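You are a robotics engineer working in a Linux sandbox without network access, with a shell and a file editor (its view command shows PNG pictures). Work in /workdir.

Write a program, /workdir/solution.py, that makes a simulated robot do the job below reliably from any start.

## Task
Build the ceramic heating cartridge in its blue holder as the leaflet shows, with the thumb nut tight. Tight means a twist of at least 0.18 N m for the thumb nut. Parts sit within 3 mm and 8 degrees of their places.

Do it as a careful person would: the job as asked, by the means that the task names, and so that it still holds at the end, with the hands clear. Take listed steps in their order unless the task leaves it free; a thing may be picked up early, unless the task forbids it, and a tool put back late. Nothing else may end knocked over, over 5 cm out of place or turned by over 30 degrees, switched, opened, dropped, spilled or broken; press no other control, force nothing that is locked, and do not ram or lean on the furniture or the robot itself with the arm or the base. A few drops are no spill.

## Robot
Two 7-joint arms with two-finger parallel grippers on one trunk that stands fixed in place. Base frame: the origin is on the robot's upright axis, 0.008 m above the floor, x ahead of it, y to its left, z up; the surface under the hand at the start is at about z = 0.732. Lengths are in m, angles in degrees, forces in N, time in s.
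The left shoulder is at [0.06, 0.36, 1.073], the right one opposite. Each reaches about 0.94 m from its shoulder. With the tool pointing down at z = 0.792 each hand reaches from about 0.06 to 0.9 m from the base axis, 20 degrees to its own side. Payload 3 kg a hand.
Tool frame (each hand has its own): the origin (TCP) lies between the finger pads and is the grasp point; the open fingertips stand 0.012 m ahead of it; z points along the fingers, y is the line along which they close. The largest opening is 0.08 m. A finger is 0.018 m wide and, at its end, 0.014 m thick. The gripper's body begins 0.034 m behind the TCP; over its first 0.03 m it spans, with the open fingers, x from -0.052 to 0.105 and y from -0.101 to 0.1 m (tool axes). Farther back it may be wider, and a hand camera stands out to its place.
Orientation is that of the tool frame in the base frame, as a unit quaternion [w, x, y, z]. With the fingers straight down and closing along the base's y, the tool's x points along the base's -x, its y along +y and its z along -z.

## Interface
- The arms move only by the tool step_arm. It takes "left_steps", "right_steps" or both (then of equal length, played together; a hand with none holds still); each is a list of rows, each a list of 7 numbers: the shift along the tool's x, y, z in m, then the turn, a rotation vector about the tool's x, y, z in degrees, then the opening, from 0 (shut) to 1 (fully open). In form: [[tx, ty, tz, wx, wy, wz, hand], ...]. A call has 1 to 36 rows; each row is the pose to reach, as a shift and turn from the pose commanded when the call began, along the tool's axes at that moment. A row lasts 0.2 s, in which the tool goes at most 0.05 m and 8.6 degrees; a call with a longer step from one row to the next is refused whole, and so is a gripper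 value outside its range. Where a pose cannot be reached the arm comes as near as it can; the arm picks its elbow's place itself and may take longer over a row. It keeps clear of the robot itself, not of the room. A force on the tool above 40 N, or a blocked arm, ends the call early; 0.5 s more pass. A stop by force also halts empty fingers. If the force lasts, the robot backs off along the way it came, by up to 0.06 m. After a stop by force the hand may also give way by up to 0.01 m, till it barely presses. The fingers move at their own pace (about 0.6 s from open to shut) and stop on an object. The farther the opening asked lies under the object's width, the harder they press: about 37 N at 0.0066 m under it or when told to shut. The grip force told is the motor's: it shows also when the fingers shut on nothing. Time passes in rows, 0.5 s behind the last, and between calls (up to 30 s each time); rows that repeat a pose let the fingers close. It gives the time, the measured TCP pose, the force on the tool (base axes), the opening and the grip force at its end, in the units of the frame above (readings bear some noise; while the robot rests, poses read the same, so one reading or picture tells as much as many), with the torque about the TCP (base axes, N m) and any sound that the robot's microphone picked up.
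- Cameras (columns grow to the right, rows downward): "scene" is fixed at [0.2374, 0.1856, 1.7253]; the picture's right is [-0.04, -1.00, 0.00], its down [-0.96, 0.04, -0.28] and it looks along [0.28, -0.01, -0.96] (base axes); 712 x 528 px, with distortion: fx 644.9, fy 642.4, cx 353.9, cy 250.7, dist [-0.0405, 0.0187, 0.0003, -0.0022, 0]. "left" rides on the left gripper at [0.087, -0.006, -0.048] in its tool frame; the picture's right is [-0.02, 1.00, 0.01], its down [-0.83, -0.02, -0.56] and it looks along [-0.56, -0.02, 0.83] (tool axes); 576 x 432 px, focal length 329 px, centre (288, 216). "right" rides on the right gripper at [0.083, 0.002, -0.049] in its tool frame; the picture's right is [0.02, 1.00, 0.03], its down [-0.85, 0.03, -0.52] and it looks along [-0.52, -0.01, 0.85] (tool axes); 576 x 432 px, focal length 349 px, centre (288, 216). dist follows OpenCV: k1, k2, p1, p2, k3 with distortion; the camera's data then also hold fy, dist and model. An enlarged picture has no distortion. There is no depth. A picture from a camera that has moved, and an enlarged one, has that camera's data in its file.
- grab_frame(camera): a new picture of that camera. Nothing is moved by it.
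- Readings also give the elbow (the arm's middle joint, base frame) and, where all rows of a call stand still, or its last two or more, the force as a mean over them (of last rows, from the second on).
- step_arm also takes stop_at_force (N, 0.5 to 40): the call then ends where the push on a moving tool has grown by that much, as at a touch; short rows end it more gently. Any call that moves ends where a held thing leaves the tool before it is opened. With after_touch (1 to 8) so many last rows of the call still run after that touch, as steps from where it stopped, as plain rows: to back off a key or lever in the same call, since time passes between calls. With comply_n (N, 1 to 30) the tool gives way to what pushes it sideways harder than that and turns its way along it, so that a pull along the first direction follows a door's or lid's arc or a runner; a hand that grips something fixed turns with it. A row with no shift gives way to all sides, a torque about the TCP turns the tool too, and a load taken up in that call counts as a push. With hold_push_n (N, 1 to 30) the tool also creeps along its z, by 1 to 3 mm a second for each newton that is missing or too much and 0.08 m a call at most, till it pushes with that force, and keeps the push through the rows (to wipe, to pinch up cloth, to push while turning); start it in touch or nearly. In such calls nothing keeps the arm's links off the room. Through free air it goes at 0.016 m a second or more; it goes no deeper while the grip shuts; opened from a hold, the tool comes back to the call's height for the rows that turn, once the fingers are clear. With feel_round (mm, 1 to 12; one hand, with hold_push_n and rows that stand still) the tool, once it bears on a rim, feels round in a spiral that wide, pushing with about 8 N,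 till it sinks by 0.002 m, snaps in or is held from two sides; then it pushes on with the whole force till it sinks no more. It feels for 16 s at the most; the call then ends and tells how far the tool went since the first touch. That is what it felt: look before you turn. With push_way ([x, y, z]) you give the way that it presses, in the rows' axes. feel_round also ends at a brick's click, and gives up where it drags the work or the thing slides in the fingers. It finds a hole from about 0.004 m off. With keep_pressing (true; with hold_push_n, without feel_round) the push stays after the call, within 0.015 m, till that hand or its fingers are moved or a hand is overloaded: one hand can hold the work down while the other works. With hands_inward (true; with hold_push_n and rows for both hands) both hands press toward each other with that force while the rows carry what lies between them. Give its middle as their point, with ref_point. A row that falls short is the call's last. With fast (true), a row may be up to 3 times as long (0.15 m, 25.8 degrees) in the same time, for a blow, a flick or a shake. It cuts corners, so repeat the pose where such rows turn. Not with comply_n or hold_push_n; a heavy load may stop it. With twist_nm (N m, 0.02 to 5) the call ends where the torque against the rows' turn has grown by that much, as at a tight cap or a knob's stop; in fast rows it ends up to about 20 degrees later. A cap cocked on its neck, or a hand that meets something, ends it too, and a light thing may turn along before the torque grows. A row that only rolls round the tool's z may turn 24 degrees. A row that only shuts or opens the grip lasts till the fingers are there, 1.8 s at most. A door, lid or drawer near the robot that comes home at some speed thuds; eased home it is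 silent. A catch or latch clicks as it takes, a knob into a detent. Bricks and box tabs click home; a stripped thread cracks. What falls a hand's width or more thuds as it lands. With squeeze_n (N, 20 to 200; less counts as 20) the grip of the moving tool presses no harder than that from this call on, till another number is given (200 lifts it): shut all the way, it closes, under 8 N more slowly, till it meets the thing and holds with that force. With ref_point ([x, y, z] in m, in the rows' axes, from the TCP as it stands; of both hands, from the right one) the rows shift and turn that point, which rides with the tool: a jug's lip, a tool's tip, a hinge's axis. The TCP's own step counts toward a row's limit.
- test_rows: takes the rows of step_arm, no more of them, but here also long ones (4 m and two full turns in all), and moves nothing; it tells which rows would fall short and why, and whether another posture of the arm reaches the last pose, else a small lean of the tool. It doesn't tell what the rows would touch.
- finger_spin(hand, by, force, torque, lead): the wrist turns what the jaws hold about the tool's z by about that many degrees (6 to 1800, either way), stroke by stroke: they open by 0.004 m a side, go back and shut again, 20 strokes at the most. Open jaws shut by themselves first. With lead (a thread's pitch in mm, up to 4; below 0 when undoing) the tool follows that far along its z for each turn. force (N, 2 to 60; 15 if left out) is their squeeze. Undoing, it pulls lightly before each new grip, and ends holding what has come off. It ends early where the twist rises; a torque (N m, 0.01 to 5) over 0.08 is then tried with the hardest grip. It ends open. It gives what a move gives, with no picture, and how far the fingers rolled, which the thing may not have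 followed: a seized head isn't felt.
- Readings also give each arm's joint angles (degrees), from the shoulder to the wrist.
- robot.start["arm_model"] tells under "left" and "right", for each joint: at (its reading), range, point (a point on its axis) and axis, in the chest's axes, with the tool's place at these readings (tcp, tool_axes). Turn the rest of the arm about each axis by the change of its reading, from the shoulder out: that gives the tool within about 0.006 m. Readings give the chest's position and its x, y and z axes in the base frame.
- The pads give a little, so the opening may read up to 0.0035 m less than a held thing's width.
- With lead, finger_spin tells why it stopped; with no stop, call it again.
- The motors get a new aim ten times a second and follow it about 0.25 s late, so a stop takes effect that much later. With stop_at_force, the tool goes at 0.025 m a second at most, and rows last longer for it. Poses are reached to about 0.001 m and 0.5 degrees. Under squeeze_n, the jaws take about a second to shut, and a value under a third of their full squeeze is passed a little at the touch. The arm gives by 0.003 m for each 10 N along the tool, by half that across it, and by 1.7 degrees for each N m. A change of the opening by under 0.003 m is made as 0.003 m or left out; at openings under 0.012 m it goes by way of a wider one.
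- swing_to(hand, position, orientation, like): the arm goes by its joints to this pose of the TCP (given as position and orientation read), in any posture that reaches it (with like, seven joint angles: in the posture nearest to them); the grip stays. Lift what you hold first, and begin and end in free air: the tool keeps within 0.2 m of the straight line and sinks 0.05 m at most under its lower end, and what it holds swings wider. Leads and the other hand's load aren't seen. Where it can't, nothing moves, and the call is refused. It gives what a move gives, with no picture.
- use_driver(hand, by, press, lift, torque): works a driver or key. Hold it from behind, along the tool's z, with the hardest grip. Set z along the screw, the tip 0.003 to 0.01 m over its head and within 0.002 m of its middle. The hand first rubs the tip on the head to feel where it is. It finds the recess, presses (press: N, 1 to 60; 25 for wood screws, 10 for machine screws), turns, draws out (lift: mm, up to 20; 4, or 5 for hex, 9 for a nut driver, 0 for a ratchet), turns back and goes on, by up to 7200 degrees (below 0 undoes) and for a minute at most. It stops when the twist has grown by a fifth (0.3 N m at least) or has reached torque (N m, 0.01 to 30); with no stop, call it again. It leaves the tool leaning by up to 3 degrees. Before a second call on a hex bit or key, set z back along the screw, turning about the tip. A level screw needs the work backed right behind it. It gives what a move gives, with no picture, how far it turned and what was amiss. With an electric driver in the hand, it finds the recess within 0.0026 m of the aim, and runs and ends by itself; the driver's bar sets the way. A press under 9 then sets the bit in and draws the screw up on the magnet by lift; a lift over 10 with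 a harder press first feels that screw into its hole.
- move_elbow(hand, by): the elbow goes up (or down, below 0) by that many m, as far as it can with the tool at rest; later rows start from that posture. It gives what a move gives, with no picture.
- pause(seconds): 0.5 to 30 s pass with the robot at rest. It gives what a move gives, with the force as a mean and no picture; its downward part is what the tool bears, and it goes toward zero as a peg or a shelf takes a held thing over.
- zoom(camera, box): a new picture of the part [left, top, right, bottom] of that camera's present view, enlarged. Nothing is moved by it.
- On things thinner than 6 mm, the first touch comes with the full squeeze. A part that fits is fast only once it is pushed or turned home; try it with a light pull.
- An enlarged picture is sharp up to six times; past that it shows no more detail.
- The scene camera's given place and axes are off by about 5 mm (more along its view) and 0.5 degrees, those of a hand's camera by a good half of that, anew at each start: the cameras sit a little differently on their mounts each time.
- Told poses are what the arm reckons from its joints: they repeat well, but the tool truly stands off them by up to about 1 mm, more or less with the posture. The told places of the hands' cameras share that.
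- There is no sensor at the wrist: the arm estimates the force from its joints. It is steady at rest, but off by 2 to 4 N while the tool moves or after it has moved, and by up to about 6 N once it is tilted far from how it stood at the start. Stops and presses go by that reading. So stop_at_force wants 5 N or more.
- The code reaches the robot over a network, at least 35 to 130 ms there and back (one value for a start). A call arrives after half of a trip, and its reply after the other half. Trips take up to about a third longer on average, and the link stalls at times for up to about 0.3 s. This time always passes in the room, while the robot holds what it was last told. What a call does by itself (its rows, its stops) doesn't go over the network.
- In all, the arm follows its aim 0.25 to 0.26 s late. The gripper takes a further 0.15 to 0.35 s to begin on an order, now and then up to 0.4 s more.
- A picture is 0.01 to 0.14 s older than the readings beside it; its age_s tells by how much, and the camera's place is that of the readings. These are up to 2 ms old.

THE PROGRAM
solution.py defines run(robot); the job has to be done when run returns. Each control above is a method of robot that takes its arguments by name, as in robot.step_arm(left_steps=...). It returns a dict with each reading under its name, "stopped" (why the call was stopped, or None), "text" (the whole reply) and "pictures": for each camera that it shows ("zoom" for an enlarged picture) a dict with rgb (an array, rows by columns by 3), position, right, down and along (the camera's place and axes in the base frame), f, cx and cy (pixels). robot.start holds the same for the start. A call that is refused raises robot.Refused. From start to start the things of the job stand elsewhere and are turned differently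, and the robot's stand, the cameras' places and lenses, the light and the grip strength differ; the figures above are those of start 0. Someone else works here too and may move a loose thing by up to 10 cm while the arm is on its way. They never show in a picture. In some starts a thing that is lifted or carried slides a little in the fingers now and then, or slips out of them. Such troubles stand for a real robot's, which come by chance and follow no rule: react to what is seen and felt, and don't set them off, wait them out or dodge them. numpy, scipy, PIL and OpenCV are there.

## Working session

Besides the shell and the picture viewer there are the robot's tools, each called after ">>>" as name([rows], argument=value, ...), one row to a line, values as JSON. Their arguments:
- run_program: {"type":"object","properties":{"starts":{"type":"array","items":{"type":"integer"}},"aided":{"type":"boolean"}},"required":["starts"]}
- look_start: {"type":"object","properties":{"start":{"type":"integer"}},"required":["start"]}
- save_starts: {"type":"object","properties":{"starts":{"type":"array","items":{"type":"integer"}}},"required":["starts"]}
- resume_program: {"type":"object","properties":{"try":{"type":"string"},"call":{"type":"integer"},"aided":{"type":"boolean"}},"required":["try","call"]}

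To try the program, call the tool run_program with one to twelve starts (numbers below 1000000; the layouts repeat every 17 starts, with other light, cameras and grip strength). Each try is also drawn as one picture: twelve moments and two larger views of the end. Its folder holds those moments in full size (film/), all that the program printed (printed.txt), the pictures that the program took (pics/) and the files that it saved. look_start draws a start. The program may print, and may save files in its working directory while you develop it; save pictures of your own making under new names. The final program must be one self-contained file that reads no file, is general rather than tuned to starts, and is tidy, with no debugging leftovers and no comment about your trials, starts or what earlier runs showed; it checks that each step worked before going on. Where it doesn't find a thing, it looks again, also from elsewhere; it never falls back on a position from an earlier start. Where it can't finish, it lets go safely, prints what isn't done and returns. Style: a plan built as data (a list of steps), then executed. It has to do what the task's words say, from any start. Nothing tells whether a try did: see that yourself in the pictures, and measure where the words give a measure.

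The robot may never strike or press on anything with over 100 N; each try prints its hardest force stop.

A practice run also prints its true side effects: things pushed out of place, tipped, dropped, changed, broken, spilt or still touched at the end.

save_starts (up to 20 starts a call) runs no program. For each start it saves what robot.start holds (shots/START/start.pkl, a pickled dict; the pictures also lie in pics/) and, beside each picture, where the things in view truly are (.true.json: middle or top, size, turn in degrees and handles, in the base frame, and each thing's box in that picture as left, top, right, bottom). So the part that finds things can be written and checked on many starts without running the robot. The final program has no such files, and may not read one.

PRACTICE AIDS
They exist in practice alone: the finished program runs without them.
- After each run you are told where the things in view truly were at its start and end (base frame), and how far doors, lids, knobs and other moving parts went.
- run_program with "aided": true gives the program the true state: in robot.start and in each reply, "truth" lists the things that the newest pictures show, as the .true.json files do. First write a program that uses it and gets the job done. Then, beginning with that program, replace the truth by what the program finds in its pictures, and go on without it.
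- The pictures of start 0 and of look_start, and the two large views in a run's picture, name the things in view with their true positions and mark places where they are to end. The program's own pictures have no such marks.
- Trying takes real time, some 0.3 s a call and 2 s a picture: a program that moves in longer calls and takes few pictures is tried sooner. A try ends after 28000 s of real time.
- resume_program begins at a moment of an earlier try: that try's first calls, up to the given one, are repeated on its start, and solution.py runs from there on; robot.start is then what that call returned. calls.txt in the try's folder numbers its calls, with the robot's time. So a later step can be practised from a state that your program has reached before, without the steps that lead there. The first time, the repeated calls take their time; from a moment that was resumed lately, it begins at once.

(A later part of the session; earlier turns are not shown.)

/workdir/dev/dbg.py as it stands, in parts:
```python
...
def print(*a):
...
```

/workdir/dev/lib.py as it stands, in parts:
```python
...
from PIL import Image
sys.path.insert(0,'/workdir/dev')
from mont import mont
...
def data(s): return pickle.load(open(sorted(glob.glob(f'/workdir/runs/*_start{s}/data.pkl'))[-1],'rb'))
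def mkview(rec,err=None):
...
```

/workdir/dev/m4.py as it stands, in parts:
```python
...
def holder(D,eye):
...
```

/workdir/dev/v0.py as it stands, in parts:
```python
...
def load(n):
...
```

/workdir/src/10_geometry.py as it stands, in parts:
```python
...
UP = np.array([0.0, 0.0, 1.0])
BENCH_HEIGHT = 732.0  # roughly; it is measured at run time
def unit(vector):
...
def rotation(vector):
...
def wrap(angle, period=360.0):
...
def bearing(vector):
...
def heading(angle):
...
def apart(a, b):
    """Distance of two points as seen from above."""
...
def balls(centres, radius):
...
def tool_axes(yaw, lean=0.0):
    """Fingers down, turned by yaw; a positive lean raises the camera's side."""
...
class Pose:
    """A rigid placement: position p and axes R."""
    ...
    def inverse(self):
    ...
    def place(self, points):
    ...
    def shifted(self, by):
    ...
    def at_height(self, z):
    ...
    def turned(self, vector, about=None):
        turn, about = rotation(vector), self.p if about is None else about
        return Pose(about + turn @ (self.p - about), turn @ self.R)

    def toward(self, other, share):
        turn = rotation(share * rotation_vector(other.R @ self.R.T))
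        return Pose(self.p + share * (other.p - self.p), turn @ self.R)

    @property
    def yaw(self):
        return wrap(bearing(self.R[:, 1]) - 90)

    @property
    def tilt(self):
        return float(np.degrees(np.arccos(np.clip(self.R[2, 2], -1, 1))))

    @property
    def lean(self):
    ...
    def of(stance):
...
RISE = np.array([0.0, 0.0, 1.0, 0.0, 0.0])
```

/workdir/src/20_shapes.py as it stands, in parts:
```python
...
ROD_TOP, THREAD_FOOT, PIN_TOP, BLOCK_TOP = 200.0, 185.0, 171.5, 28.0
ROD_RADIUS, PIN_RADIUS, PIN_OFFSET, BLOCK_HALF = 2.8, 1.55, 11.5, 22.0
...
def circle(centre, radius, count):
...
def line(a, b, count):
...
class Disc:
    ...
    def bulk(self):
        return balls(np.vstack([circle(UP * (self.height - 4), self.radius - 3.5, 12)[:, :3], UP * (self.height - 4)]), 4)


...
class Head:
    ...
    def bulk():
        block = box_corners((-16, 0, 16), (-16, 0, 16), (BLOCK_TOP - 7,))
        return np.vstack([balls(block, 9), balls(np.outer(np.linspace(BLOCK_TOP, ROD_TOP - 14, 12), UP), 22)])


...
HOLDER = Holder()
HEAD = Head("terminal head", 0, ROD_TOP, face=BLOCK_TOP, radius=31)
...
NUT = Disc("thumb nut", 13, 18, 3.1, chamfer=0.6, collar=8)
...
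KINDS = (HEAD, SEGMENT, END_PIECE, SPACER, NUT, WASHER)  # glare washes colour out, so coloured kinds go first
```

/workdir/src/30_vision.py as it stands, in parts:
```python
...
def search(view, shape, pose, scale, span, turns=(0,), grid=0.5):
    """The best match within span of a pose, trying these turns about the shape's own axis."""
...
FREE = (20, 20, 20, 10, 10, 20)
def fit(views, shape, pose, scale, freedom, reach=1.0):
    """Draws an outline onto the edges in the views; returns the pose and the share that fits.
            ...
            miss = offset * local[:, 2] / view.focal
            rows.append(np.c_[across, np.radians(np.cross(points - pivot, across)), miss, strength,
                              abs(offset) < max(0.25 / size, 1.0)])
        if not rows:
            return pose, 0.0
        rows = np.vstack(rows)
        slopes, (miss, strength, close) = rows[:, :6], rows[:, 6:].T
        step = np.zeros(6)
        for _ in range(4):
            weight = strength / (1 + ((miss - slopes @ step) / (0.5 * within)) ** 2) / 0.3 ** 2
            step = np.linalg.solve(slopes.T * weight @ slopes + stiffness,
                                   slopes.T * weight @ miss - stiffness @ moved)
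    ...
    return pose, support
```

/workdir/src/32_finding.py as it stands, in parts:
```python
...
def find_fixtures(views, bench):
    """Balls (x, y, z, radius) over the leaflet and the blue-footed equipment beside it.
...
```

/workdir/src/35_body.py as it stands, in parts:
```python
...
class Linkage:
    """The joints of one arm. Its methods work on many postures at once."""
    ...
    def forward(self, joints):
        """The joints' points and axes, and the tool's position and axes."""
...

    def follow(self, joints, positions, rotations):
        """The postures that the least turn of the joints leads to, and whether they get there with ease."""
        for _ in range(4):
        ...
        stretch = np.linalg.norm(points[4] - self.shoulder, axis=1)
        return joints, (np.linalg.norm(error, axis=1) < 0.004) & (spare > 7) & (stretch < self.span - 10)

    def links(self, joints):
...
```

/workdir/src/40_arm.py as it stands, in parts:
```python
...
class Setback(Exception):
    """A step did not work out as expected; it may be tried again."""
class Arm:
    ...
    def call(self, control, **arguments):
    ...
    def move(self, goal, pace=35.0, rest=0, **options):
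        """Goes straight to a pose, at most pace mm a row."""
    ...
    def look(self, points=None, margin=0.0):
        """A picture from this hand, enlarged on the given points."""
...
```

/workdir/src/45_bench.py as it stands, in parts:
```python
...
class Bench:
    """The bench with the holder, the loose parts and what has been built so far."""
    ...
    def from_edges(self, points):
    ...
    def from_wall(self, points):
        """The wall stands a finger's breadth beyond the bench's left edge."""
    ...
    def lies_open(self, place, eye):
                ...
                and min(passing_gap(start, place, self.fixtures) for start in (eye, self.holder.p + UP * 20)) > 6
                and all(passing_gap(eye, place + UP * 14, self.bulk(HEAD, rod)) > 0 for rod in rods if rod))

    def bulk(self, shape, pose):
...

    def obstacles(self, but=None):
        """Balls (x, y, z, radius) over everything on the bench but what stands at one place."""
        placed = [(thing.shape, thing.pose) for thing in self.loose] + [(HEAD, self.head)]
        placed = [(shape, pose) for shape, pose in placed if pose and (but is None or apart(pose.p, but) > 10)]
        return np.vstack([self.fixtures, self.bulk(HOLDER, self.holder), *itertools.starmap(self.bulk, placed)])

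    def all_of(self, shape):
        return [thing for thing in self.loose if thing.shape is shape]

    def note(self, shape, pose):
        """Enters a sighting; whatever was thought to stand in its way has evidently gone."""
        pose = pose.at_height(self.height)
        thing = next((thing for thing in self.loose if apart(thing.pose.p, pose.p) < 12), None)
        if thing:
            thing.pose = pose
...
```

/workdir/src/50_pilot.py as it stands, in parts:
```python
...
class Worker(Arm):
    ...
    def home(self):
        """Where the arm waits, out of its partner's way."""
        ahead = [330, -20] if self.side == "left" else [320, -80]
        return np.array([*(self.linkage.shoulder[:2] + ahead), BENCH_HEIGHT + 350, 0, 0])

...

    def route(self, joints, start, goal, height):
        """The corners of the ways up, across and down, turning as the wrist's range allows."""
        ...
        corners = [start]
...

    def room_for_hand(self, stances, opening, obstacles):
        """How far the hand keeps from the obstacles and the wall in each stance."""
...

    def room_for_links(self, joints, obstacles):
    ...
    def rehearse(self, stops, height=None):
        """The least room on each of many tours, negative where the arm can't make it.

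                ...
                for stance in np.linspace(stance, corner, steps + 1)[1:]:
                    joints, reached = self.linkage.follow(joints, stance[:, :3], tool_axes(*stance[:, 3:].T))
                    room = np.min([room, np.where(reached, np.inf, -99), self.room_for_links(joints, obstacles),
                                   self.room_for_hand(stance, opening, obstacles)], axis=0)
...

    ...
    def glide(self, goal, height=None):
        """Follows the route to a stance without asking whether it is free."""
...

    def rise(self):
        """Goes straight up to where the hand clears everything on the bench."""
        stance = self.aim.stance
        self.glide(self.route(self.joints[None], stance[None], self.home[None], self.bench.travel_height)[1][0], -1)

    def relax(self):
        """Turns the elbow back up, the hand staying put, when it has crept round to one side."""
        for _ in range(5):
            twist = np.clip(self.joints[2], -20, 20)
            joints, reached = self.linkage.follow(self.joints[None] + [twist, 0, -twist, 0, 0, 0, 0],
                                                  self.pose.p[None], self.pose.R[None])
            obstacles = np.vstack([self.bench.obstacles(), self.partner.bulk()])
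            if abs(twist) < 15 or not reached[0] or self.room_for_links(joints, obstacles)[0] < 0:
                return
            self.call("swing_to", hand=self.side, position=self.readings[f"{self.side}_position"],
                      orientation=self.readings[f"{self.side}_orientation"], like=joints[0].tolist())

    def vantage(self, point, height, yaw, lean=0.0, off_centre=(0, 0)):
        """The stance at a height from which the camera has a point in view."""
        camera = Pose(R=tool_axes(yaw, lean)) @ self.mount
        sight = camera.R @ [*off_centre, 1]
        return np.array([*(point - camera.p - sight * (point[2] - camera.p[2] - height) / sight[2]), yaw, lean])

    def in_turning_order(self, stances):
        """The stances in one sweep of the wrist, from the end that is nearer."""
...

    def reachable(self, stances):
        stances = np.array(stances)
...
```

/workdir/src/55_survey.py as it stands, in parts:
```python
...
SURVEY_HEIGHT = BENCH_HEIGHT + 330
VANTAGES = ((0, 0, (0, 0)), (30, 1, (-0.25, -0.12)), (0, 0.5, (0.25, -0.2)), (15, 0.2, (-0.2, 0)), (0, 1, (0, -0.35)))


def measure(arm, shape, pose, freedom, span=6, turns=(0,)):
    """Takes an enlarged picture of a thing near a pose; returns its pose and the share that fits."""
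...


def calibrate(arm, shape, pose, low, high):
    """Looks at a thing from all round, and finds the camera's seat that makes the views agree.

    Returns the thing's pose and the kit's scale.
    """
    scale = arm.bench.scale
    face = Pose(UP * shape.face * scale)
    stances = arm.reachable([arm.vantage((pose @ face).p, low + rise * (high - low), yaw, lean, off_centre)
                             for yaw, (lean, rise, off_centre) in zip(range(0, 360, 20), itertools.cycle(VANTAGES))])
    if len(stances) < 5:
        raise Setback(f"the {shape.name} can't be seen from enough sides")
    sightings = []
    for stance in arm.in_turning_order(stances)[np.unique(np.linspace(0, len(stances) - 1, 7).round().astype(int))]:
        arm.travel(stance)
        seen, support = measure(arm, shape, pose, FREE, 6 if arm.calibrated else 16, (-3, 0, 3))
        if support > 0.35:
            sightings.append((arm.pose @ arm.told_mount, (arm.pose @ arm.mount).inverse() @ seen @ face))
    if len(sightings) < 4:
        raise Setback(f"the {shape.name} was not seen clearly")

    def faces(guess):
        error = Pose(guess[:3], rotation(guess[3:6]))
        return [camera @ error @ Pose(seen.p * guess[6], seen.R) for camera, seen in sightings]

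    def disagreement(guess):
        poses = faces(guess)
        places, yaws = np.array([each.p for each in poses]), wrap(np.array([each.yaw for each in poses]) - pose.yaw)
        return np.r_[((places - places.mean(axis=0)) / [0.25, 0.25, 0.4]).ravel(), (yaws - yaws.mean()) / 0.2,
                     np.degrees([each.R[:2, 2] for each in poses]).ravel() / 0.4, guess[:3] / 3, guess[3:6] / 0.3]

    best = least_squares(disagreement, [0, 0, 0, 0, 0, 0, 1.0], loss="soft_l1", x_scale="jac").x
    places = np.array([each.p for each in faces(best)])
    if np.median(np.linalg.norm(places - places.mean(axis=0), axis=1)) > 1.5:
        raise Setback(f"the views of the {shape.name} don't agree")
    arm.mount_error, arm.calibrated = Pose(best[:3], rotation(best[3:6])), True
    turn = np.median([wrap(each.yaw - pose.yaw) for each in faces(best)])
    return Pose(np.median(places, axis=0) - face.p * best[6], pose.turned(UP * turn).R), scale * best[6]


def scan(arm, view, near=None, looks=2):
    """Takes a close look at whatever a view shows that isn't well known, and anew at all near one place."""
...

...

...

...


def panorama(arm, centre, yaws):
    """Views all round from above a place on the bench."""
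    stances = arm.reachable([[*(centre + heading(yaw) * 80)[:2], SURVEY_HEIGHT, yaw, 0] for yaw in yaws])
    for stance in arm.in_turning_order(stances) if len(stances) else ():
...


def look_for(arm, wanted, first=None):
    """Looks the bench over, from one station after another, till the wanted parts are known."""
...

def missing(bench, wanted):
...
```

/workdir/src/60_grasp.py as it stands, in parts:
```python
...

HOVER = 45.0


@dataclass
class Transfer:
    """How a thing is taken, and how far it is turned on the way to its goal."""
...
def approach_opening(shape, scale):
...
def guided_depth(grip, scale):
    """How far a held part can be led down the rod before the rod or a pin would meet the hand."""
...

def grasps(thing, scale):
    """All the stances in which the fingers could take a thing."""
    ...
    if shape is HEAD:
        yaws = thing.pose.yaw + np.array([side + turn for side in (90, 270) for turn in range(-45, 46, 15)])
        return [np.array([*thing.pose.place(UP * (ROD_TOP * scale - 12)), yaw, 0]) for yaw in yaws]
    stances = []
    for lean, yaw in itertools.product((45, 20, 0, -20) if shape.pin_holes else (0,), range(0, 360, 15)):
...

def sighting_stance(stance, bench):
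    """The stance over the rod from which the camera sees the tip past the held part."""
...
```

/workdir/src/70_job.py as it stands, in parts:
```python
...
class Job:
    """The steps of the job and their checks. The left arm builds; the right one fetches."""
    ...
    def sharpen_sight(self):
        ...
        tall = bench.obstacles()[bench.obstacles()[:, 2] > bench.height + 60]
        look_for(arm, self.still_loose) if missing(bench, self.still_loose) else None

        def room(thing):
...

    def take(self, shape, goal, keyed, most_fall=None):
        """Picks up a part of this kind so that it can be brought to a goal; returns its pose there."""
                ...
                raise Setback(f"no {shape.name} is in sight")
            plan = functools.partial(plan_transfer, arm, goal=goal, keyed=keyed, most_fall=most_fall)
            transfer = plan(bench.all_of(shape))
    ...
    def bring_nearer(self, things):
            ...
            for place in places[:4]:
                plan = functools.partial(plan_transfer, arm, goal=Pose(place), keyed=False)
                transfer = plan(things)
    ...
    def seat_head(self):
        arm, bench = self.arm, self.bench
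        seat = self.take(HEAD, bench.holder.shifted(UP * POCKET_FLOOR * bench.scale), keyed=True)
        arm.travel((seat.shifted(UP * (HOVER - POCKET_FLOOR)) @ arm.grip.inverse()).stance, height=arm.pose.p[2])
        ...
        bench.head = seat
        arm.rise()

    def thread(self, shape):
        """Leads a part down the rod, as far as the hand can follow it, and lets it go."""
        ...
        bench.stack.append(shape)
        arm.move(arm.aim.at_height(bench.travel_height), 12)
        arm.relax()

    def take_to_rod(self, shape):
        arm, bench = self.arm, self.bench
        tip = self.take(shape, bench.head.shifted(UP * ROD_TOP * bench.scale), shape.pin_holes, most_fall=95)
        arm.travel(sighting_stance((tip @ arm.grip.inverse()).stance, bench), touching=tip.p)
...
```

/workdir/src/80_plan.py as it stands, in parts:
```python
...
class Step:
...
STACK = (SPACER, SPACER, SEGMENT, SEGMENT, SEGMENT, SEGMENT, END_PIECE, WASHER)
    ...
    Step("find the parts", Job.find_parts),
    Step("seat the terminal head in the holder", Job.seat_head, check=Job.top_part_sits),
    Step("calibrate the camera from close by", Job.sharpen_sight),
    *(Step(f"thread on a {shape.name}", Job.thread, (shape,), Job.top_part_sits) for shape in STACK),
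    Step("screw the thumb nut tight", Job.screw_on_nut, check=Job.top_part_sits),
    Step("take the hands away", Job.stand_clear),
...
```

View /tmp/m.png

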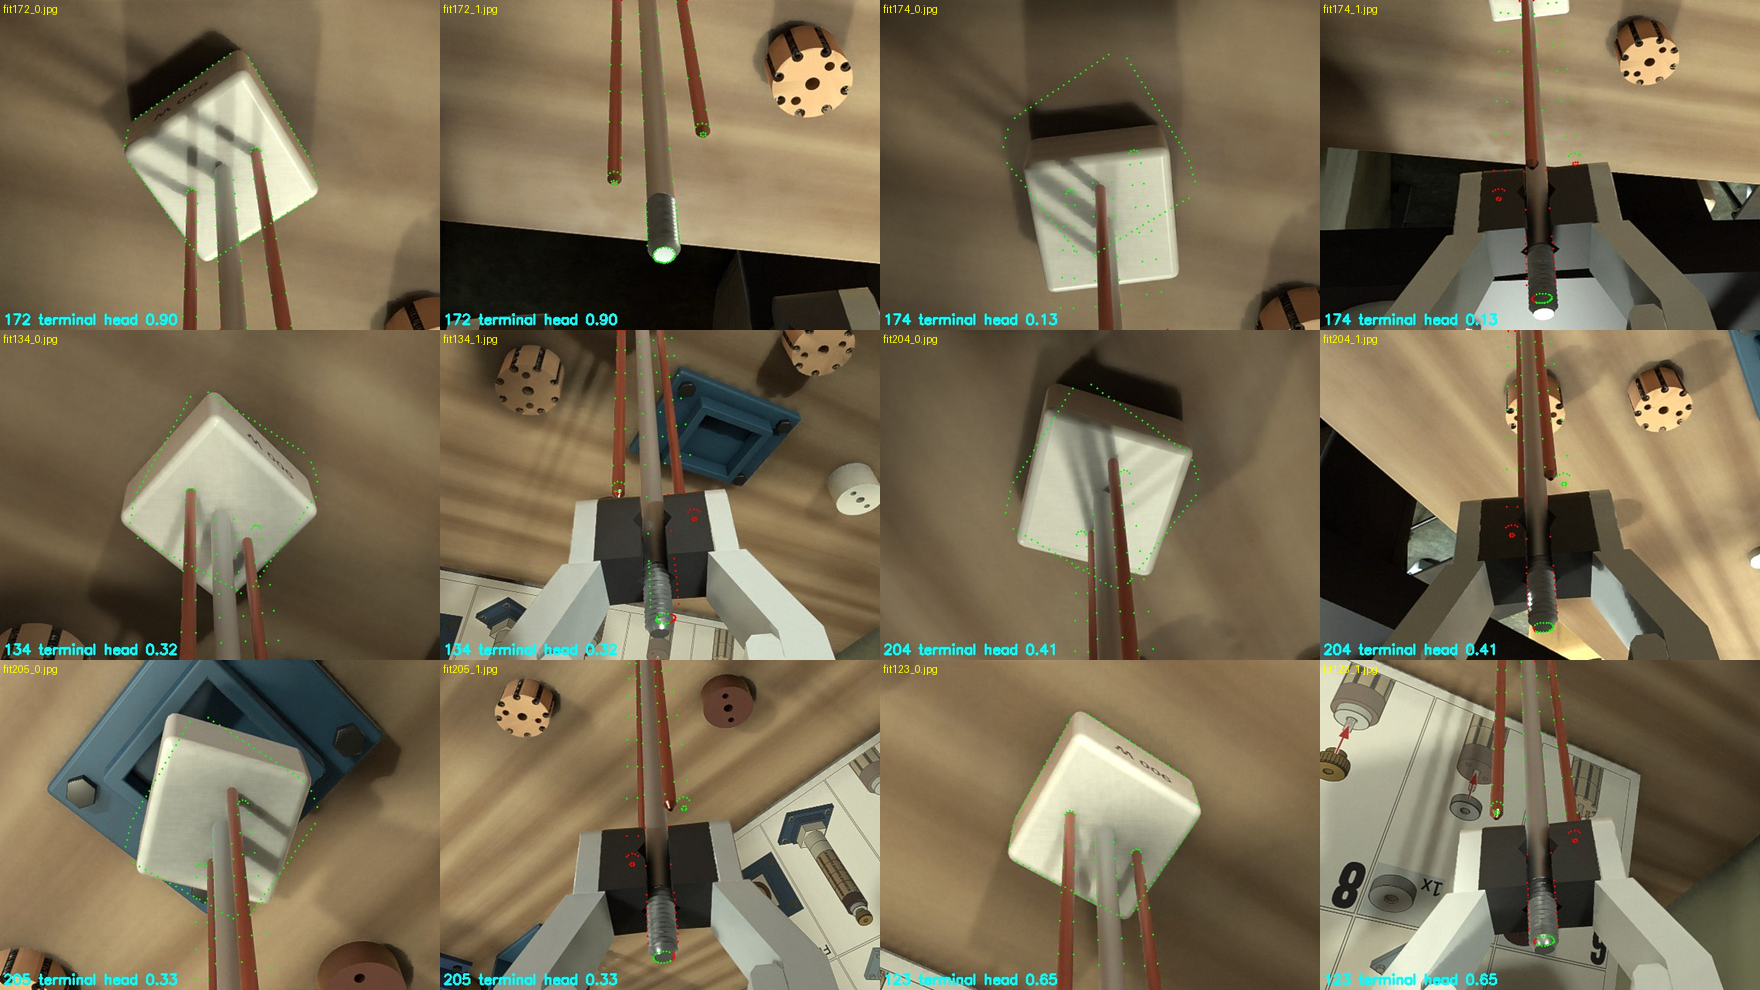

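```bash
cd /workdir && python3 - <<'E'
import sys; sys.path.insert(0,'/workdir/dev'); from ed import *
span('55','VANTAGES = (','def measure','''# For calibrating: the tool's lean, its height (from 0 to 1), and where in the picture the thing is to lie.
VANTAGES = ((0, 0.0, (0, 0)), (45, 0.8, (-0.25, -0.1)), (-20, 0.5, (0.25, -0.35)), (35, 0.1, (0.1, 0.1)),
            (0, 1.0, (-0.1, -0.4)))


''')
span('55','def calibrate','def scan(','''def calibrate(arm, shape, pose, low, high):
    """Looks at a thing from all round, and finds the camera's seat that makes the views agree.

    Returns the thing's pose and the kit's scale.
    """
    scale, stances = arm.bench.scale, []
    middle, span = pose.place(UP * shape.face * scale), 10 if arm.calibrated else 24
    for number, (lean, rise, off_centre) in enumerate(VANTAGES):
        free = arm.reachable([arm.vantage(middle, low + rise * (high - low), yaw + 70 * number, lean, off_centre)
                              for yaw in range(0, 360, 30)])
        stances += list(free[::max((len(free) + 1) // 2, 1)])
    views = [(arm.pose @ arm.told_mount, arm.look(middle, shape.radius * scale + span)) for _ in arm.tour(stances)]
    for span in (span, 4, 2):
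        sightings = []
        for camera, view in views:
            found = search(view, shape, pose, scale, span, (-2, 0, 2), grid=shape.radius / 50)
            found, support = fit([view], shape, found, scale, FREE, 1.5)
            if support > 0.4:
                sightings.append((camera, view.pose.inverse() @ found @ Pose(UP * shape.face * scale)))
        if len(sightings) < 5:
            raise Setback(f"the {shape.name} was not seen clearly from enough sides")
        error, face, factor, scatter = reconcile(sightings)
        scale *= factor
        pose = face.shifted(-UP * shape.face * scale)
        for camera, view in views:
            view.pose = camera @ error
    if scatter > 1 + (high - pose.p[2]) / 200:
        raise Setback(f"the views of the {shape.name} don't agree")
    arm.mount_error, arm.calibrated = error, True
    return pose, scale


def reconcile(sightings):
    """From (told camera pose, level face as seen by it): the camera's error, the face's pose,
    the factor by which all is larger than assumed, and how far the sightings still scatter."""
    def faces(guess):
        poses = [camera @ Pose(guess[:3], rotation(guess[3:6])) @ Pose(seen.p * guess[6], seen.R)
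                 for camera, seen in sightings]
        yaws = poses[0].yaw + wrap(np.array([pose.yaw for pose in poses]) - poses[0].yaw)
        return np.array([pose.p for pose in poses]), yaws, np.degrees([pose.R[:2, 2] for pose in poses])

    def disagreement(guess):
        places, yaws, tilts = faces(guess)
        return np.r_[(places - places.mean(axis=0)).ravel() / 0.4, (yaws - yaws.mean()) / 0.2, tilts.ravel() / 0.4,
                     guess[:3] / 5, guess[3:6] / 0.4]

    best = least_squares(disagreement, [0, 0, 0, 0, 0, 0, 1.0], x_scale="jac").x
    best = least_squares(disagreement, best, loss="soft_l1", f_scale=2, x_scale="jac").x
    places, yaws, _ = faces(best)
    face = Pose(np.median(places, axis=0), rotation(UP * np.median(yaws)))
    return Pose(best[:3], rotation(best[3:6])), face, best[6], np.median(np.linalg.norm(places - face.p, axis=1))


''')
span('55','    stances = arm.reachable([[*(centre','def look_for','''    for _ in arm.tour([[*(centre + heading(yaw) * 80)[:2], SURVEY_HEIGHT, yaw, 0] for yaw in yaws]):
        yield arm.look()


''')
span('50','    def in_turning_order','    def reachable','''    def tour(self, stances):
        """Stops at those of the stances that can be reached, in one sweep of the wrist."""
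        stances, count = np.array(stances), len(stances)
        now = np.tile(self.pose.stance, (count, 1))
        turn = self.route(np.tile(self.joints, (count, 1)), now, stances, 0)[-1][:, 3] - now[:, 3]
        for stance in stances[np.argsort(turn if turn.min() + turn.max() > 0 else -turn)]:
            self.relax()
            if len(self.reachable([stance])):
                self.glide(stance)
                yield stance

''')
span('50','    def relax','    def vantage','''    def relax(self):
        """Turns the elbow back up, the raised hand staying put, when it has crept round to one side."""
        if abs(self.joints[2]) < 20:
            return
        self.rise()
        obstacles = np.vstack([self.bench.obstacles(), self.partner.bulk()])
        for _ in range(round(abs(self.joints[2]) / 22)):
            twist = np.clip(self.joints[2], -22, 22)
            joints, reached = self.linkage.follow(self.joints[None] + [twist, 0, -twist, 0, 0, 0, 0],
                                                  self.pose.p[None], self.pose.R[None], rounds=8)
            if not reached[0] or self.room_for_links(joints, obstacles)[0] < 0:
                return
            self.call("swing_to", hand=self.side, position=self.readings[f"{self.side}_position"],
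                      orientation=self.readings[f"{self.side}_orientation"], like=joints[0].tolist())

''')
span('50','    def rise','    def relax','''    def rise(self):
        """Goes up to where the hand clears everything on the bench."""
        if self.pose.p[2] < self.bench.travel_height - 2:
            self.move(Pose.of(self.raised(self.aim.stance[None], self.bench.travel_height)[0]), 12)

''')
span('50','    def route','    def room_for_hand','''    def raised(self, stances, height):
        """The stances lifted to a height, and drawn in a little where the arm is stretched far."""
        lift, inward = np.maximum(height - stances[:, 2:3], 0), self.linkage.shoulder[:2] - stances[:, :2]
        slant = np.clip((np.linalg.norm(inward, axis=1, keepdims=True) - 700) / 400, 0, 0.2)
        return np.c_[stances[:, :2] + unit(inward) * slant * lift, stances[:, 2:]] + RISE * lift

    def route(self, joints, start, goal, height):
        """The corners of the ways up, across and down, turning as the wrist's range allows."""
        shoulder = self.linkage.shoulder[:2]
        swing = wrap(bearing(goal[:, :2] - shoulder) - bearing(start[:, :2] - shoulder))
        middle = start[:, 3] + swing + self.linkage.roll_sense * (self.linkage.limits[:, 6].mean() - joints[:, 6])
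        goal = np.c_[goal[:, :3], middle + wrap(goal[:, 3] - middle), goal[:, 4]]
        straight = ((apart(start, goal) < 12) & (abs(goal - start)[:, 3:].max(axis=1) < 12))[:, None]
        return [start, *(np.where(straight, start, self.raised(stance, height)) for stance in (start, goal)), goal]

''')
sub('35','def follow(self, joints, positions, rotations):','def follow(self, joints, positions, rotations, rounds=4):')
sub('35','for _ in range(4):','for _ in range(rounds):')
sub('20','''        return np.vstack([balls(block, 9), balls(np.outer(np.linspace(BLOCK_TOP, ROD_TOP - 14, 12), UP), 22)])''',
'''        rods = [line([x, 0, BLOCK_TOP], [x, 0, top + 4], 16)[:, :3]
                for x, top in ((0, ROD_TOP), (-PIN_OFFSET, PIN_TOP), (PIN_OFFSET, PIN_TOP))]
        return balls(np.vstack([block, *rods]), 9)''')
span('45','    def obstacles','    def all_of','''    def obstacles(self, but=None):
        """Balls (x, y, z, radius) over everything on the bench but what stands at one place."""
        placed = [(thing.shape, thing.pose) for thing in self.loose] + self.built()
        placed = [(shape, pose) for shape, pose in placed if but is None or apart(pose.p, but) > 10]
        return np.vstack([self.fixtures, self.bulk(HOLDER, self.holder), *itertools.starmap(self.bulk, placed)])

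    def built(self):
        """The shapes and poses of the parts in the holder, from the bottom up."""
        if self.head is None:
            return []
        levels = np.cumsum([0, BLOCK_TOP, *(shape.height for shape in self.stack)]) * self.scale
        return [(shape, self.head.shifted(UP * level)) for shape, level in zip([HEAD, *self.stack], levels)]

''')
sub('45','self.bulk(HEAD, rod)) > 0','self.bulk(HEAD, rod)) > 8')
sub('20','''        return balls(np.vstack([circle(UP * (self.height - 4), self.radius - 3.5, 12)[:, :3], UP * (self.height - 4)]), 4)''',
'''        rims = [circle(UP * level, self.radius - 3.5, 14)[:, :3] for level in np.arange(self.height - 3, 0, -11)]
        return balls(np.vstack([*rims, UP * (self.height - 3)]), 5)''')
sub('60','''        yaws = thing.pose.yaw + np.array([side + turn for side in (90, 270) for turn in range(-45, 46, 15)])
        return [np.array([*thing.pose.place(UP * (ROD_TOP * scale - 12)), yaw, 0]) for yaw in yaws]
''','''        return [np.array([*thing.pose.place(UP * (PIN_TOP * scale + 18)), yaw, 0]) for yaw in range(0, 360, 15)]
''')
sub('80','''    Step("seat the terminal head in the holder", Job.seat_head, check=Job.top_part_sits),
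    Step("calibrate the camera from close by", Job.sharpen_sight),
''','''    Step("calibrate the camera from close by", Job.sharpen_sight),
    Step("seat the terminal head in the holder", Job.seat_head, check=Job.top_part_sits),
''')
sub('70','''        look_for(arm, self.still_loose) if missing(bench, self.still_loose) else None
''','')
sub('70','''            plan = functools.partial(plan_transfer, arm, goal=goal,''','''            arm.relax()
            plan = functools.partial(plan_transfer, arm, goal=goal,''')
sub('70','''        arm.move(arm.aim.at_height(bench.travel_height), 12)
        arm.relax()
''','''        arm.rise()
''')
E
cat > dev/mock.py <<'E'
"""offline planner test with perfect vision"""
exec(open('/workdir/dev/lib.py').read())
cv2.setNumThreads(1)
from multiprocessing import Pool
import os
OUT=pickle.load(open('/tmp/out.pkl','rb'))
def world(s):
    f=f'/tmp/world{s}.pkl'
    if not os.path.exists(f):
        D=data(s); V=[mkview(r) for r in D['wide']]
        B=Bench(); B.holder=Pose(*OUT[s][:2]); B.scale=OUT[s][2]; B.height=B.holder.p[2]; B.left_edge,B.front_edge=350,300
        pickle.dump((D['start'],D['truth'],find_fixtures(V,B)),open(f,'wb'))
    return pickle.load(open(f,'rb'))
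class Mock:
    def __init__(s,start):
        s.start=start; s.S=dict(start); ch=Pose(np.array(start['chest position'])*1e3); s.rows=0; s.bad=0
        s.K={a:Linkage(start['arm_model'][a],ch,a) for a in('left','right')}
    def pose(s,a): return Pose(np.array(s.S[a+'_position'])*1e3,Rotation.from_quat(np.roll(s.S[a+'_orientation'],-1)).as_matrix())
    def grab_frame(s,camera):
        c=s.pose(camera)@Pose([87,0,-48],Rotation.from_matrix(np.array([[0,1,0],[-.83,0,-.56],[-.56,0,.83]]).T).as_matrix())
        return {'pictures':{camera:dict(position=c.p/1e3,right=c.R[:,0],down=c.R[:,1],along=c.R[:,2],f=340,cx=288,cy=216,rgb=np.zeros((8,8,3)))}}
    def step_arm(s,**k):
        a='left' if 'left_steps' in k else 'right'; P0=s.pose(a); q=np.array([s.S[a+'_joint angles']])
        for r in k[a+'_steps']:
            P=P0@Pose(np.array(r[:3])*1e3,rotation(r[3:6])); q,ok=s.K[a].follow(q,P.p[None],P.R[None]); s.rows+=1
            s.bad+=np.linalg.norm(s.K[a].forward(q)[2][0]-P.p)>1
        s.S.update({a+'_position':P.p/1e3,a+'_orientation':np.roll(Rotation.from_matrix(P.R).as_quat(),1),a+'_joint angles':q[0],a+'_width':r[6]*.08 or s.w/1e3,'stopped':None}); return s.S
    def swing_to(s,hand,like,**k): s.S[hand+'_joint angles']=like; return s.S
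    def finger_spin(s,**k): return {**s.S,'stopped':'twist'}
    def pause(s,**k): return s.S
def sim(a):
    s,seed=a; start,T,F=world(s); R=Mock(start); J=Job(R,[HEAD,*STACK,NUT]); B=J.bench; rng=np.random.default_rng(seed*100+s)
    B.holder=Pose(*OUT[s][:2]); B.scale=OUT[s][2]; B.height=B.holder.p[2]; B.left_edge,B.front_edge=350,300; B.fixtures=F
    for t in T:
        for k in KINDS:
            if k.name==t['name']: B.note(k,Pose(np.array(t['centre'])*1e3,rotation(UP*(t['yaw']+(rng.uniform(0,180) if seed else 0)))))
    if seed:
        for t in B.loose:
            for _ in range(20):
                p=t.pose.p+heading(rng.uniform(0,360))*rng.uniform(30,100); O=B.obstacles(but=t.pose.p)
                if (apart(O,p)-O[:,3]).min()>t.shape.radius+8 and B.from_edges(p)>30: t.pose=Pose(p,t.pose.R); break
    notes=[]; G=globals(); pt=PT
    def plan(arm,things,*a,**k):
        r=pt(arm,things,*a,**k)
        if r: R.w=5.6 if r.thing.shape is HEAD else r.thing.shape.radius*2; notes.append(('' if k.get('most_fall') or k['keyed'] else '>'+arm.side[0].upper())+r.thing.shape.name[:3]+'%d'%r.grasp[4])
        return r
    G['plan_transfer']=plan; G['calibrate']=lambda *a:None; G['measure']=lambda arm,shape,pose,*a:(pose,1.)
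    Job.confirm=lambda *a:True; Job.check_grip=lambda *a:None; Job.sight_rod=lambda *a:None; Job.top_part_sits=lambda *a:True
    t0=time.time(); J.helper.glide(J.helper.home,SURVEY_HEIGHT); J.arm.glide(np.array([*B.holder.p[:2],1060,-40,0]),1060)
    for shape in [HEAD,*STACK,NUT]:
        try: J.seat_head() if shape is HEAD else J.thread(shape)
        except Setback as e:
            notes.append(f'FAIL {e} '+str([(np.round([-(t.pose.p-B.holder.p)@B.front,(t.pose.p-B.holder.p)@B.left]).tolist(),t.pose.p[:2].round().tolist()) for t in B.all_of(shape)])); break
    print(a,' '.join(notes),'rows',R.rows,'bad',R.bad,'%.0fs'%(time.time()-t0),flush=True)
    return J if __name__!='__main__' else None
PT=plan_transfer
if __name__=='__main__':
    with Pool(2) as P: P.map(sim,[(s,int(k)) for k in sys.argv[1:] for s in range(10,27)],1)
E
OMP_NUM_THREADS=1 OPENBLAS_NUM_THREADS=1 python3 dev/mock.py 0 1
```

```text
(10, 0) FAIL neither hand can get at the terminal head [([-169.0, 138.0], [327.0, 345.0])] rows 33 bad 0 2s
(11, 0) ter0 whi45 whi45 wou45 wou0 wou20 wou0 bro20 thi0 thu0 rows 892 bad 0 3s
(12, 0) ter0 whi45 >Lwhi0 >Lwhi0 >Lwhi0 >Lwhi0 whi45 wou45 wou-20 FAIL the left arm has no free way to [537. 356. 800.] [([97.0, -306.0], [636.0, -80.0]), ([39.0, 137.0], [537.0, 356.0]), ([10.0, -121.0], [533.0, 96.0])] rows 558 bad 0 3s
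(13, 0) ter0 whi45 whi45 wou45 wou0 wou0 wou0 bro0 thi0 thu0 rows 889 bad 0 4s
(14, 0) ter0 whi45 whi45 wou45 wou0 wou0 wou0 bro20 FAIL the left arm has no free way to [ 390.  340. 1082.] [([102.0, -54.0], [679.0, 151.0])] rows 737 bad 0 4s
(15, 0) ter0 whi45 whi45 wou45 wou20 wou0 wou0 bro20 thi0 thu0 rows 902 bad 0 4s
(16, 0) ter0 whi45 whi45 wou45 wou0 wou0 FAIL the left arm has no free way to [ 390.  340. 1082.] [([218.0, -230.0], [799.0, -183.0])] rows 551 bad 0 3s
(18, 0) ter0 whi45 FAIL neither hand can get at the white spacer [([78.0, 21.0], [652.0, 352.0])] rows 198 bad 0 2s
(19, 0) ter0 whi45 whi45 wou45 wou0 wou0 wou0 bro-20 FAIL neither hand can get at the thick washer [([77.0, -11.0], [691.0, 142.0])] rows 782 bad 0 3s
(17, 0) ter0 whi45 whi45 wou45 wou45 wou0 wou0 bro0 >Rthi0 >Rthi0 thi0 FAIL neither hand can get at the thumb nut [([139.0, -58.0], [679.0, 159.0])] rows 967 bad 0 8s
(20, 0) ter0 whi45 whi0 wou45 wou0 wou20 wou0 bro20 FAIL neither hand can get at the thick washer [([63.0, 19.0], [676.0, 184.0])] rows 754 bad 0 3s
(21, 0) ter0 whi45 whi45 wou45 wou0 wou0 wou0 bro0 thi0 thu0 rows 969 bad 0 4s
(22, 0) ter0 whi45 whi45 wou45 wou20 wou0 wou0 bro0 thi0 thu0 rows 856 bad 0 3s
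(23, 0) ter0 whi45 whi45 wou45 wou0 wou0 wou0 bro20 thi0 thu0 rows 910 bad 0 3s
(24, 0) ter0 >Lwhi20 >Lwhi20 whi45 FAIL the left arm has no free way to [ 390.  340. 1082.] [([133.0, -255.0], [723.0, -222.0])] rows 320 bad 0 4s
(25, 0) ter0 whi45 whi45 wou45 wou0 wou0 >Lwou45 >Lwou45 wou0 bro0 thi0 thu0 rows 950 bad 0 5s
(26, 0) ter0 whi45 whi45 wou45 wou45 wou0 wou0 bro-20 thi0 thu0 rows 928 bad 0 3s
(10, 1) FAIL neither hand can get at the terminal head [([-218.0, 135.0], [279.0, 338.0])] rows 33 bad 0 2s
(11, 1) ter0 whi45 whi45 wou45 wou0 wou0 wou0 bro0 thi0 thu0 rows 895 bad 0 3s
(12, 1) ter0 whi45 whi45 wou45 wou0 wou0 wou0 bro0 FAIL neither hand can get at the thick washer [([83.0, -29.0], [596.0, 195.0])] rows 780 bad 0 4s
(13, 1) ter0 whi45 whi45 wou0 wou0 wou0 wou0 bro0 thi0 thu0 rows 869 bad 0 3s
(14, 1) ter0 whi45 whi45 wou45 wou0 wou0 wou0 bro20 FAIL the left arm has no free way to [ 390.  340. 1082.] [([90.0, -10.0], [665.0, 194.0])] rows 843 bad 0 4s
(15, 1) ter0 whi45 whi45 wou45 wou0 wou0 wou0 bro0 FAIL neither hand can get at the thick washer [([137.0, 115.0], [668.0, 502.0])] rows 781 bad 0 5s
(17, 1) ter0 whi45 whi45 wou45 wou0 wou0 wou-20 bro-20 FAIL the left arm has no free way to [538. 212. 985.] [] rows 702 bad 0 3s
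(16, 1) ter0 whi45 whi45 wou45 wou0 wou-20 wou20 FAIL the left arm has no free way to [ 390.  340. 1082.] [([192.0, -24.0], [801.0, 25.0])] rows 632 bad 0 4s
(18, 1) ter0 whi45 >Lwhi20 >Lwhi20 whi45 wou45 wou0 wou0 wou0 bro0 >Rthi0 >Rthi0 thi0 thu0 rows 1090 bad 0 5s
(19, 1) ter0 whi45 whi45 wou45 wou0 wou0 wou0 bro-20 >Rthi0 >Rthi0 thi0 thu0 rows 990 bad 0 5s
(20, 1) ter0 whi45 whi45 wou45 wou0 wou0 FAIL neither hand can get at the wound segment [([135.0, -37.0], [744.0, 123.0])] rows 612 bad 0 3s
(21, 1) ter0 whi45 >Lwhi0 >Lwhi0 whi45 wou45 wou0 wou0 wou0 bro0 thi0 thu0 rows 963 bad 0 4s
(22, 1) ter0 whi45 whi45 wou45 wou0 wou0 wou0 bro0 thi0 thu0 rows 932 bad 0 3s
(24, 1) FAIL neither hand can get at the terminal head [([-8.0, 308.0], [687.0, 357.0])] rows 29 bad 0 0s
(23, 1) ter0 whi45 whi45 wou45 wou0 wou-20 wou0 bro-20 FAIL the left arm has no free way to [552. 331. 996.] [] rows 811 bad 0 3s
(26, 1) ter0 whi45 whi45 wou45 wou0 wou0 wou0 bro-20 thi0 thu0 rows 907 bad 0 4s
(25, 1) ter0 whi45 whi45 wou45 wou-20 wou0 wou20 bro-20 FAIL the left arm has no free way to [ 390.  340. 1082.] [([130.0, 63.0], [783.0, 138.0])] rows 714 bad 0 5s
```

```bash
cd /workdir && python3 - <<'E'
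import sys; sys.path.insert(0,'/workdir/dev'); from ed import *
sub('35','rounds=4','rounds=5')
sub('35','and whether they get there with ease."""','''and the leeway that is left in them.

        The leeway counts degrees to the joints' stops and mm to a stretched arm alike.
        """''')
sub('35','''        return joints, (np.linalg.norm(error, axis=1) < 0.004) & (spare > 7) & (stretch < self.span - 10)
''','''        leeway = np.minimum(spare - 3, self.span - stretch - 5)
        return joints, np.where(np.linalg.norm(error, axis=1) < 0.006, leeway, -99)
''')
sub('50','''                    joints, reached = self.linkage.follow(joints, stance[:, :3], tool_axes(*stance[:, 3:].T))
                    room = np.min([room, np.where(reached, np.inf, -99), self''','''                    joints, leeway = self.linkage.follow(joints, stance[:, :3], tool_axes(*stance[:, 3:].T))
                    room = np.min([room, leeway, self''')
sub('50','''            joints, reached = self.linkage.follow(self.joints[None] + [twist, 0, -twist, 0, 0, 0, 0],
                                                  self.pose''','''            joints, leeway = self.linkage.follow(self.joints[None] + [twist, 0, -twist, 0, 0, 0, 0],
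                                                 self.pose''')
sub('50','if not reached[0] or','if leeway[0] < 5 or')
span('50','''        ahead = [330''','    @property\n    def held','''        shoulder = Pose(self.linkage.shoulder).at_height(BENCH_HEIGHT + 360).p
        if self.side == "right":
            return np.array([*(shoulder + [390, -90, 0]), 20, 0])
        inward = max(230 - self.bench.from_wall(shoulder), 0)
        return np.array([*(shoulder - self.bench.front * 440 - self.bench.left * inward), -45, 0])

''')
span('60','def grasps(','def sighting_stance','''def grasps(thing, scale, leans):
    """The stances in which the fingers could take a thing."""
    shape, stances = thing.shape, []
    for lean, yaw in itertools.product(leans, range(0, 360, 15)):
        fingertip = 12 * np.cos(np.radians(lean)) + 9 * abs(np.sin(np.radians(lean)))
        if shape is HEAD:
            height = PIN_TOP * scale + fingertip + 5
        else:
            height = max(shape.height * scale - (4 if shape.pin_holes else 1), fingertip + 1.5)
        stances.append([*(thing.pose.p + UP * height + heading(yaw) * 3 * (shape.pin_holes and lean > 30)), yaw, lean])
    return np.array(stances)


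def plan_transfer(arm, things, goal, keyed, leans, most_fall=None):
    """The best way to bring one of the things to a goal pose, or None.

    A keyed thing has to arrive turned like the goal, give or take half a turn. With most_fall the
    goal is the rod's tip, and the thing is led down till it has no more than that left to slide.
    """
    bench, best, least_cost = arm.bench, None, np.inf
    for thing in things:
        opening, options = approach_opening(thing.shape, bench.scale), []
        stances = grasps(thing, bench.scale, leans)
        rooms = arm.room_for_hand(stances, opening, bench.obstacles(but=thing.pose.p))
        for stance in stances[rooms >= arm.MARGIN]:
            grip, depth, fall = Pose.of(stance).inverse() @ thing.pose, 0, 0
            if most_fall:
                depth = min(guided_depth(grip, bench.scale), bench.bare_rod)
                fall = bench.bare_rod - depth
                if fall > most_fall:
                    continue
            cost = max(fall - 40, 0) + abs(stance[4]) / 2 + abs(wrap(stance[3] - arm.pose.yaw)) / 20
            for turn in wrap(goal.yaw - thing.pose.yaw + np.array([0, 180])) if keyed else (0, -70, 70, -140, 140):
                end = Pose(goal.p - UP * depth, thing.pose.turned(UP * turn).R) @ grip.inverse()
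                options.append((cost + abs(turn) / 30, stance, turn, end.stance))
        options.sort(key=lambda option: option[0])
        for first in range(0, len(options), 60):
            costs, starts, turns, ends = map(np.array, zip(*options[first:first + 60]))
            if costs[0] >= least_cost - 5:
                break
            over_goal = sighting_stance(ends, bench) if most_fall else ends + RISE * HOVER
            rooms = arm.rehearse([(starts + RISE * HOVER, opening, None), (starts, opening, thing.pose.p),
                                  (starts + RISE * HOVER, opening, thing.pose.p), (over_goal, opening, thing.pose.p),
                                  (ends, opening, goal.p)])
            costs = np.where(rooms >= arm.MARGIN, costs + 2 * np.maximum(15 - rooms, 0), np.inf)
            if costs.min() < least_cost:
                best, least_cost = Transfer(thing, starts[costs.argmin()], turns[costs.argmin()]), costs.min()
    return best


''')
sub('60','HOVER = 45.0\n','HOVER = 45.0\nLEANS = (45, 30, 15, 0, -10, -20)\nGENTLE_FALL = 75.0\n')
sub('70','def take(self, shape, goal, keyed, most_fall=None):','def take(self, shape, goal, **terms):')
sub('70','goal=goal, keyed=keyed, most_fall=most_fall)','goal=goal, **terms)')
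sub('70','keyed=False)','keyed=False,\n                                         leans=LEANS[things[0].shape is HEAD:])')
sub('70','keyed=True)','keyed=True, leans=LEANS[1:])')
sub('70','shape.pin_holes, most_fall=95)','keyed=shape.pin_holes,\n                        leans=(0,) if shape is NUT else LEANS, most_fall=GENTLE_FALL)')
E
OMP_NUM_THREADS=1 OPENBLAS_NUM_THREADS=1 python3 dev/mock.py 0 1 2 | cut -c1-220
```

```text
multiprocessing.pool.RemoteTraceback: 
"""
Traceback (most recent call last):
  File "/workdir/dev/mock.py", line 51, in sim
    try: J.seat_head() if shape is HEAD else J.thread(shape)
         ~~~~~~~~~~~^^
  File "<string>", line 1431, in seat_head
  File "<string>", line 1295, in take
  File "/workdir/dev/mock.py", line 44, in plan
    r=pt(arm,things,*a,**k)
  File "<string>", line 1173, in plan_transfer
  File "<string>", line 1160, in grasps
AttributeError: 'Head' object has no attribute 'pin_holes'
"""

The above exception was the direct cause of the following exception:

Traceback (most recent call last):
  File "/workdir/dev/mock.py", line 58, in <module>
    with Pool(2) as P: P.map(sim,[(s,int(k)) for k in sys.argv[1:] for s in range(10,27)],1)
                       ~~~~~^^^^^^^^^^^^^^^^^^^^^^^^^^^^^^^^^^^^^^^^^^^^^^^^^^^^^^^^^^^^^^^^
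AttributeError: 'Head' object has no attribute 'pin_holes'
```

```bash
cd /workdir && sed -i 's/(shape.pin_holes and lean > 30)/(shape in CERAMICS and lean > 30)/' src/60_grasp.py; OMP_NUM_THREADS=1 OPENBLAS_NUM_THREADS=1 python3 dev/mock.py 0 1 2 | cut -c1-220 | grep -E "FAIL|>|bad [1-9]"
```

```text
(11, 0) ter0 whi45 whi45 wou45 wou0 wou15 wou-10 bro15 thi0 >Lthu15 >Lthu15 thu0 rows 986 bad 0 7s
(12, 0) ter15 whi45 >Lwhi0 >Lwhi0 >Lwhi0 >Lwhi0 whi45 wou45 wou0 wou0 wou-10 bro15 thi30 thu0 rows 1007 bad 0 9s
(16, 0) ter0 whi45 whi45 wou45 wou0 wou0 >Rwou-10 >Rwou-10 wou0 bro15 thi0 thu0 rows 959 bad 0 8s
(17, 0) ter0 whi45 whi45 wou45 wou0 wou0 wou-20 bro0 thi-10 >Lthu15 >Lthu15 thu0 rows 912 bad 0 8s
(18, 0) ter0 whi45 >Lwhi30 >Lwhi30 whi45 wou45 wou0 wou0 wou0 bro0 thi0 thu0 rows 1030 bad 0 6s
(25, 0) ter0 whi45 whi45 wou45 wou0 wou0 >Lwou45 >Lwou45 wou0 bro0 thi0 thu0 rows 949 bad 0 7s
(24, 0) ter0 >Lwhi30 >Lwhi30 whi45 FAIL neither hand can get at the white spacer [([133.0, -255.0], [723.0, -222.0])] rows 301 bad 0 19s
(15, 1) ter0 whi45 whi45 wou45 wou0 wou0 FAIL neither hand can get at the wound segment [([157.0, -9.0], [719.0, 387.0])] rows 608 bad 0 6s
(18, 1) ter0 whi45 >Lwhi15 >Lwhi15 whi45 wou45 wou45 wou0 wou0 bro0 thi-10 thu0 rows 1008 bad 0 6s
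(17, 1) ter0 whi45 whi45 wou45 wou0 wou-10 wou-20 bro-10 >Rthi45 >Rthi45 thi0 >Lthu15 >Lthu15 thu0 rows 1073 bad 0 10s
(20, 1) ter0 whi45 whi45 wou45 wou0 wou0 FAIL neither hand can get at the wound segment [([135.0, -37.0], [744.0, 123.0])] rows 616 bad 0 4s
(21, 1) ter0 whi45 >Lwhi0 >Lwhi0 whi45 wou45 wou0 wou0 wou0 bro0 thi0 thu0 rows 948 bad 0 7s
(23, 1) ter0 whi45 whi45 wou45 wou0 wou0 wou0 bro-10 thi0 >Lthu15 >Lthu15 thu0 rows 957 bad 0 7s
(24, 1) ter-20 FAIL neither hand can get at the white spacer [([149.0, 4.0], [786.0, 30.0]), ([131.0, -320.0], [709.0, -286.0])] rows 100 bad 0 10s
(25, 1) ter0 whi45 whi45 wou45 wou0 wou-20 wou30 bro-20 thi-20 >Lthu-20 >Lthu-20 thu0 rows 961 bad 0 9s
(11, 2) ter15 whi45 >Lwhi0 >Lwhi0 whi45 wou45 wou15 wou0 FAIL neither hand can get at the wound segment [([136.0, -397.0], [771.0, 15.0])] rows 662 bad 0 4s
(13, 2) ter0 whi45 >Lwhi-10 >Lwhi-10 whi45 wou45 wou45 wou15 wou30 bro15 thi0 thu0 rows 1073 bad 0 8s
(12, 2) ter0 whi45 >Lwhi15 >Lwhi15 whi45 wou45 wou0 wou0 wou0 bro15 thi15 thu0 rows 938 bad 0 10s
(16, 2) ter0 whi45 whi45 wou45 wou0 wou0 >Rwou-10 >Rwou-10 wou0 bro0 thi0 thu0 rows 931 bad 0 7s
(18, 2) ter0 whi45 whi45 wou45 wou0 wou0 wou15 bro0 thi-10 FAIL neither hand can get at the thumb nut [([-174.0, 315.0], [349.0, 592.0])] rows 837 bad 0 5s
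(17, 2) ter0 whi45 whi45 wou45 wou15 wou15 wou0 bro0 >Rthi30 >Rthi30 thi0 >Lthu15 >Lthu15 thu0 rows 1123 bad 0 14s
(21, 2) ter0 whi45 >Lwhi15 >Lwhi15 whi45 wou45 wou0 wou0 wou-10 bro0 thi0 thu0 rows 993 bad 0 7s
(25, 2) ter0 whi45 >Rwhi0 >Rwhi0 whi45 wou45 wou0 wou15 wou45 bro0 thi0 thu0 rows 981 bad 0 7s
(24, 2) ter-20 >Lwhi-10 >Lwhi-10 whi45 >Rwhi0 >Rwhi0 whi45 wou45 wou0 wou-20 wou45 bro-20 thi0 thu0 rows 1075 bad 0 14s
(26, 2) ter0 whi45 >Lwhi30 >Lwhi30 whi45 wou45 wou45 wou0 FAIL neither hand can get at the wound segment [([236.0, 262.0], [789.0, 552.0])] rows 701 bad 0 4s
```

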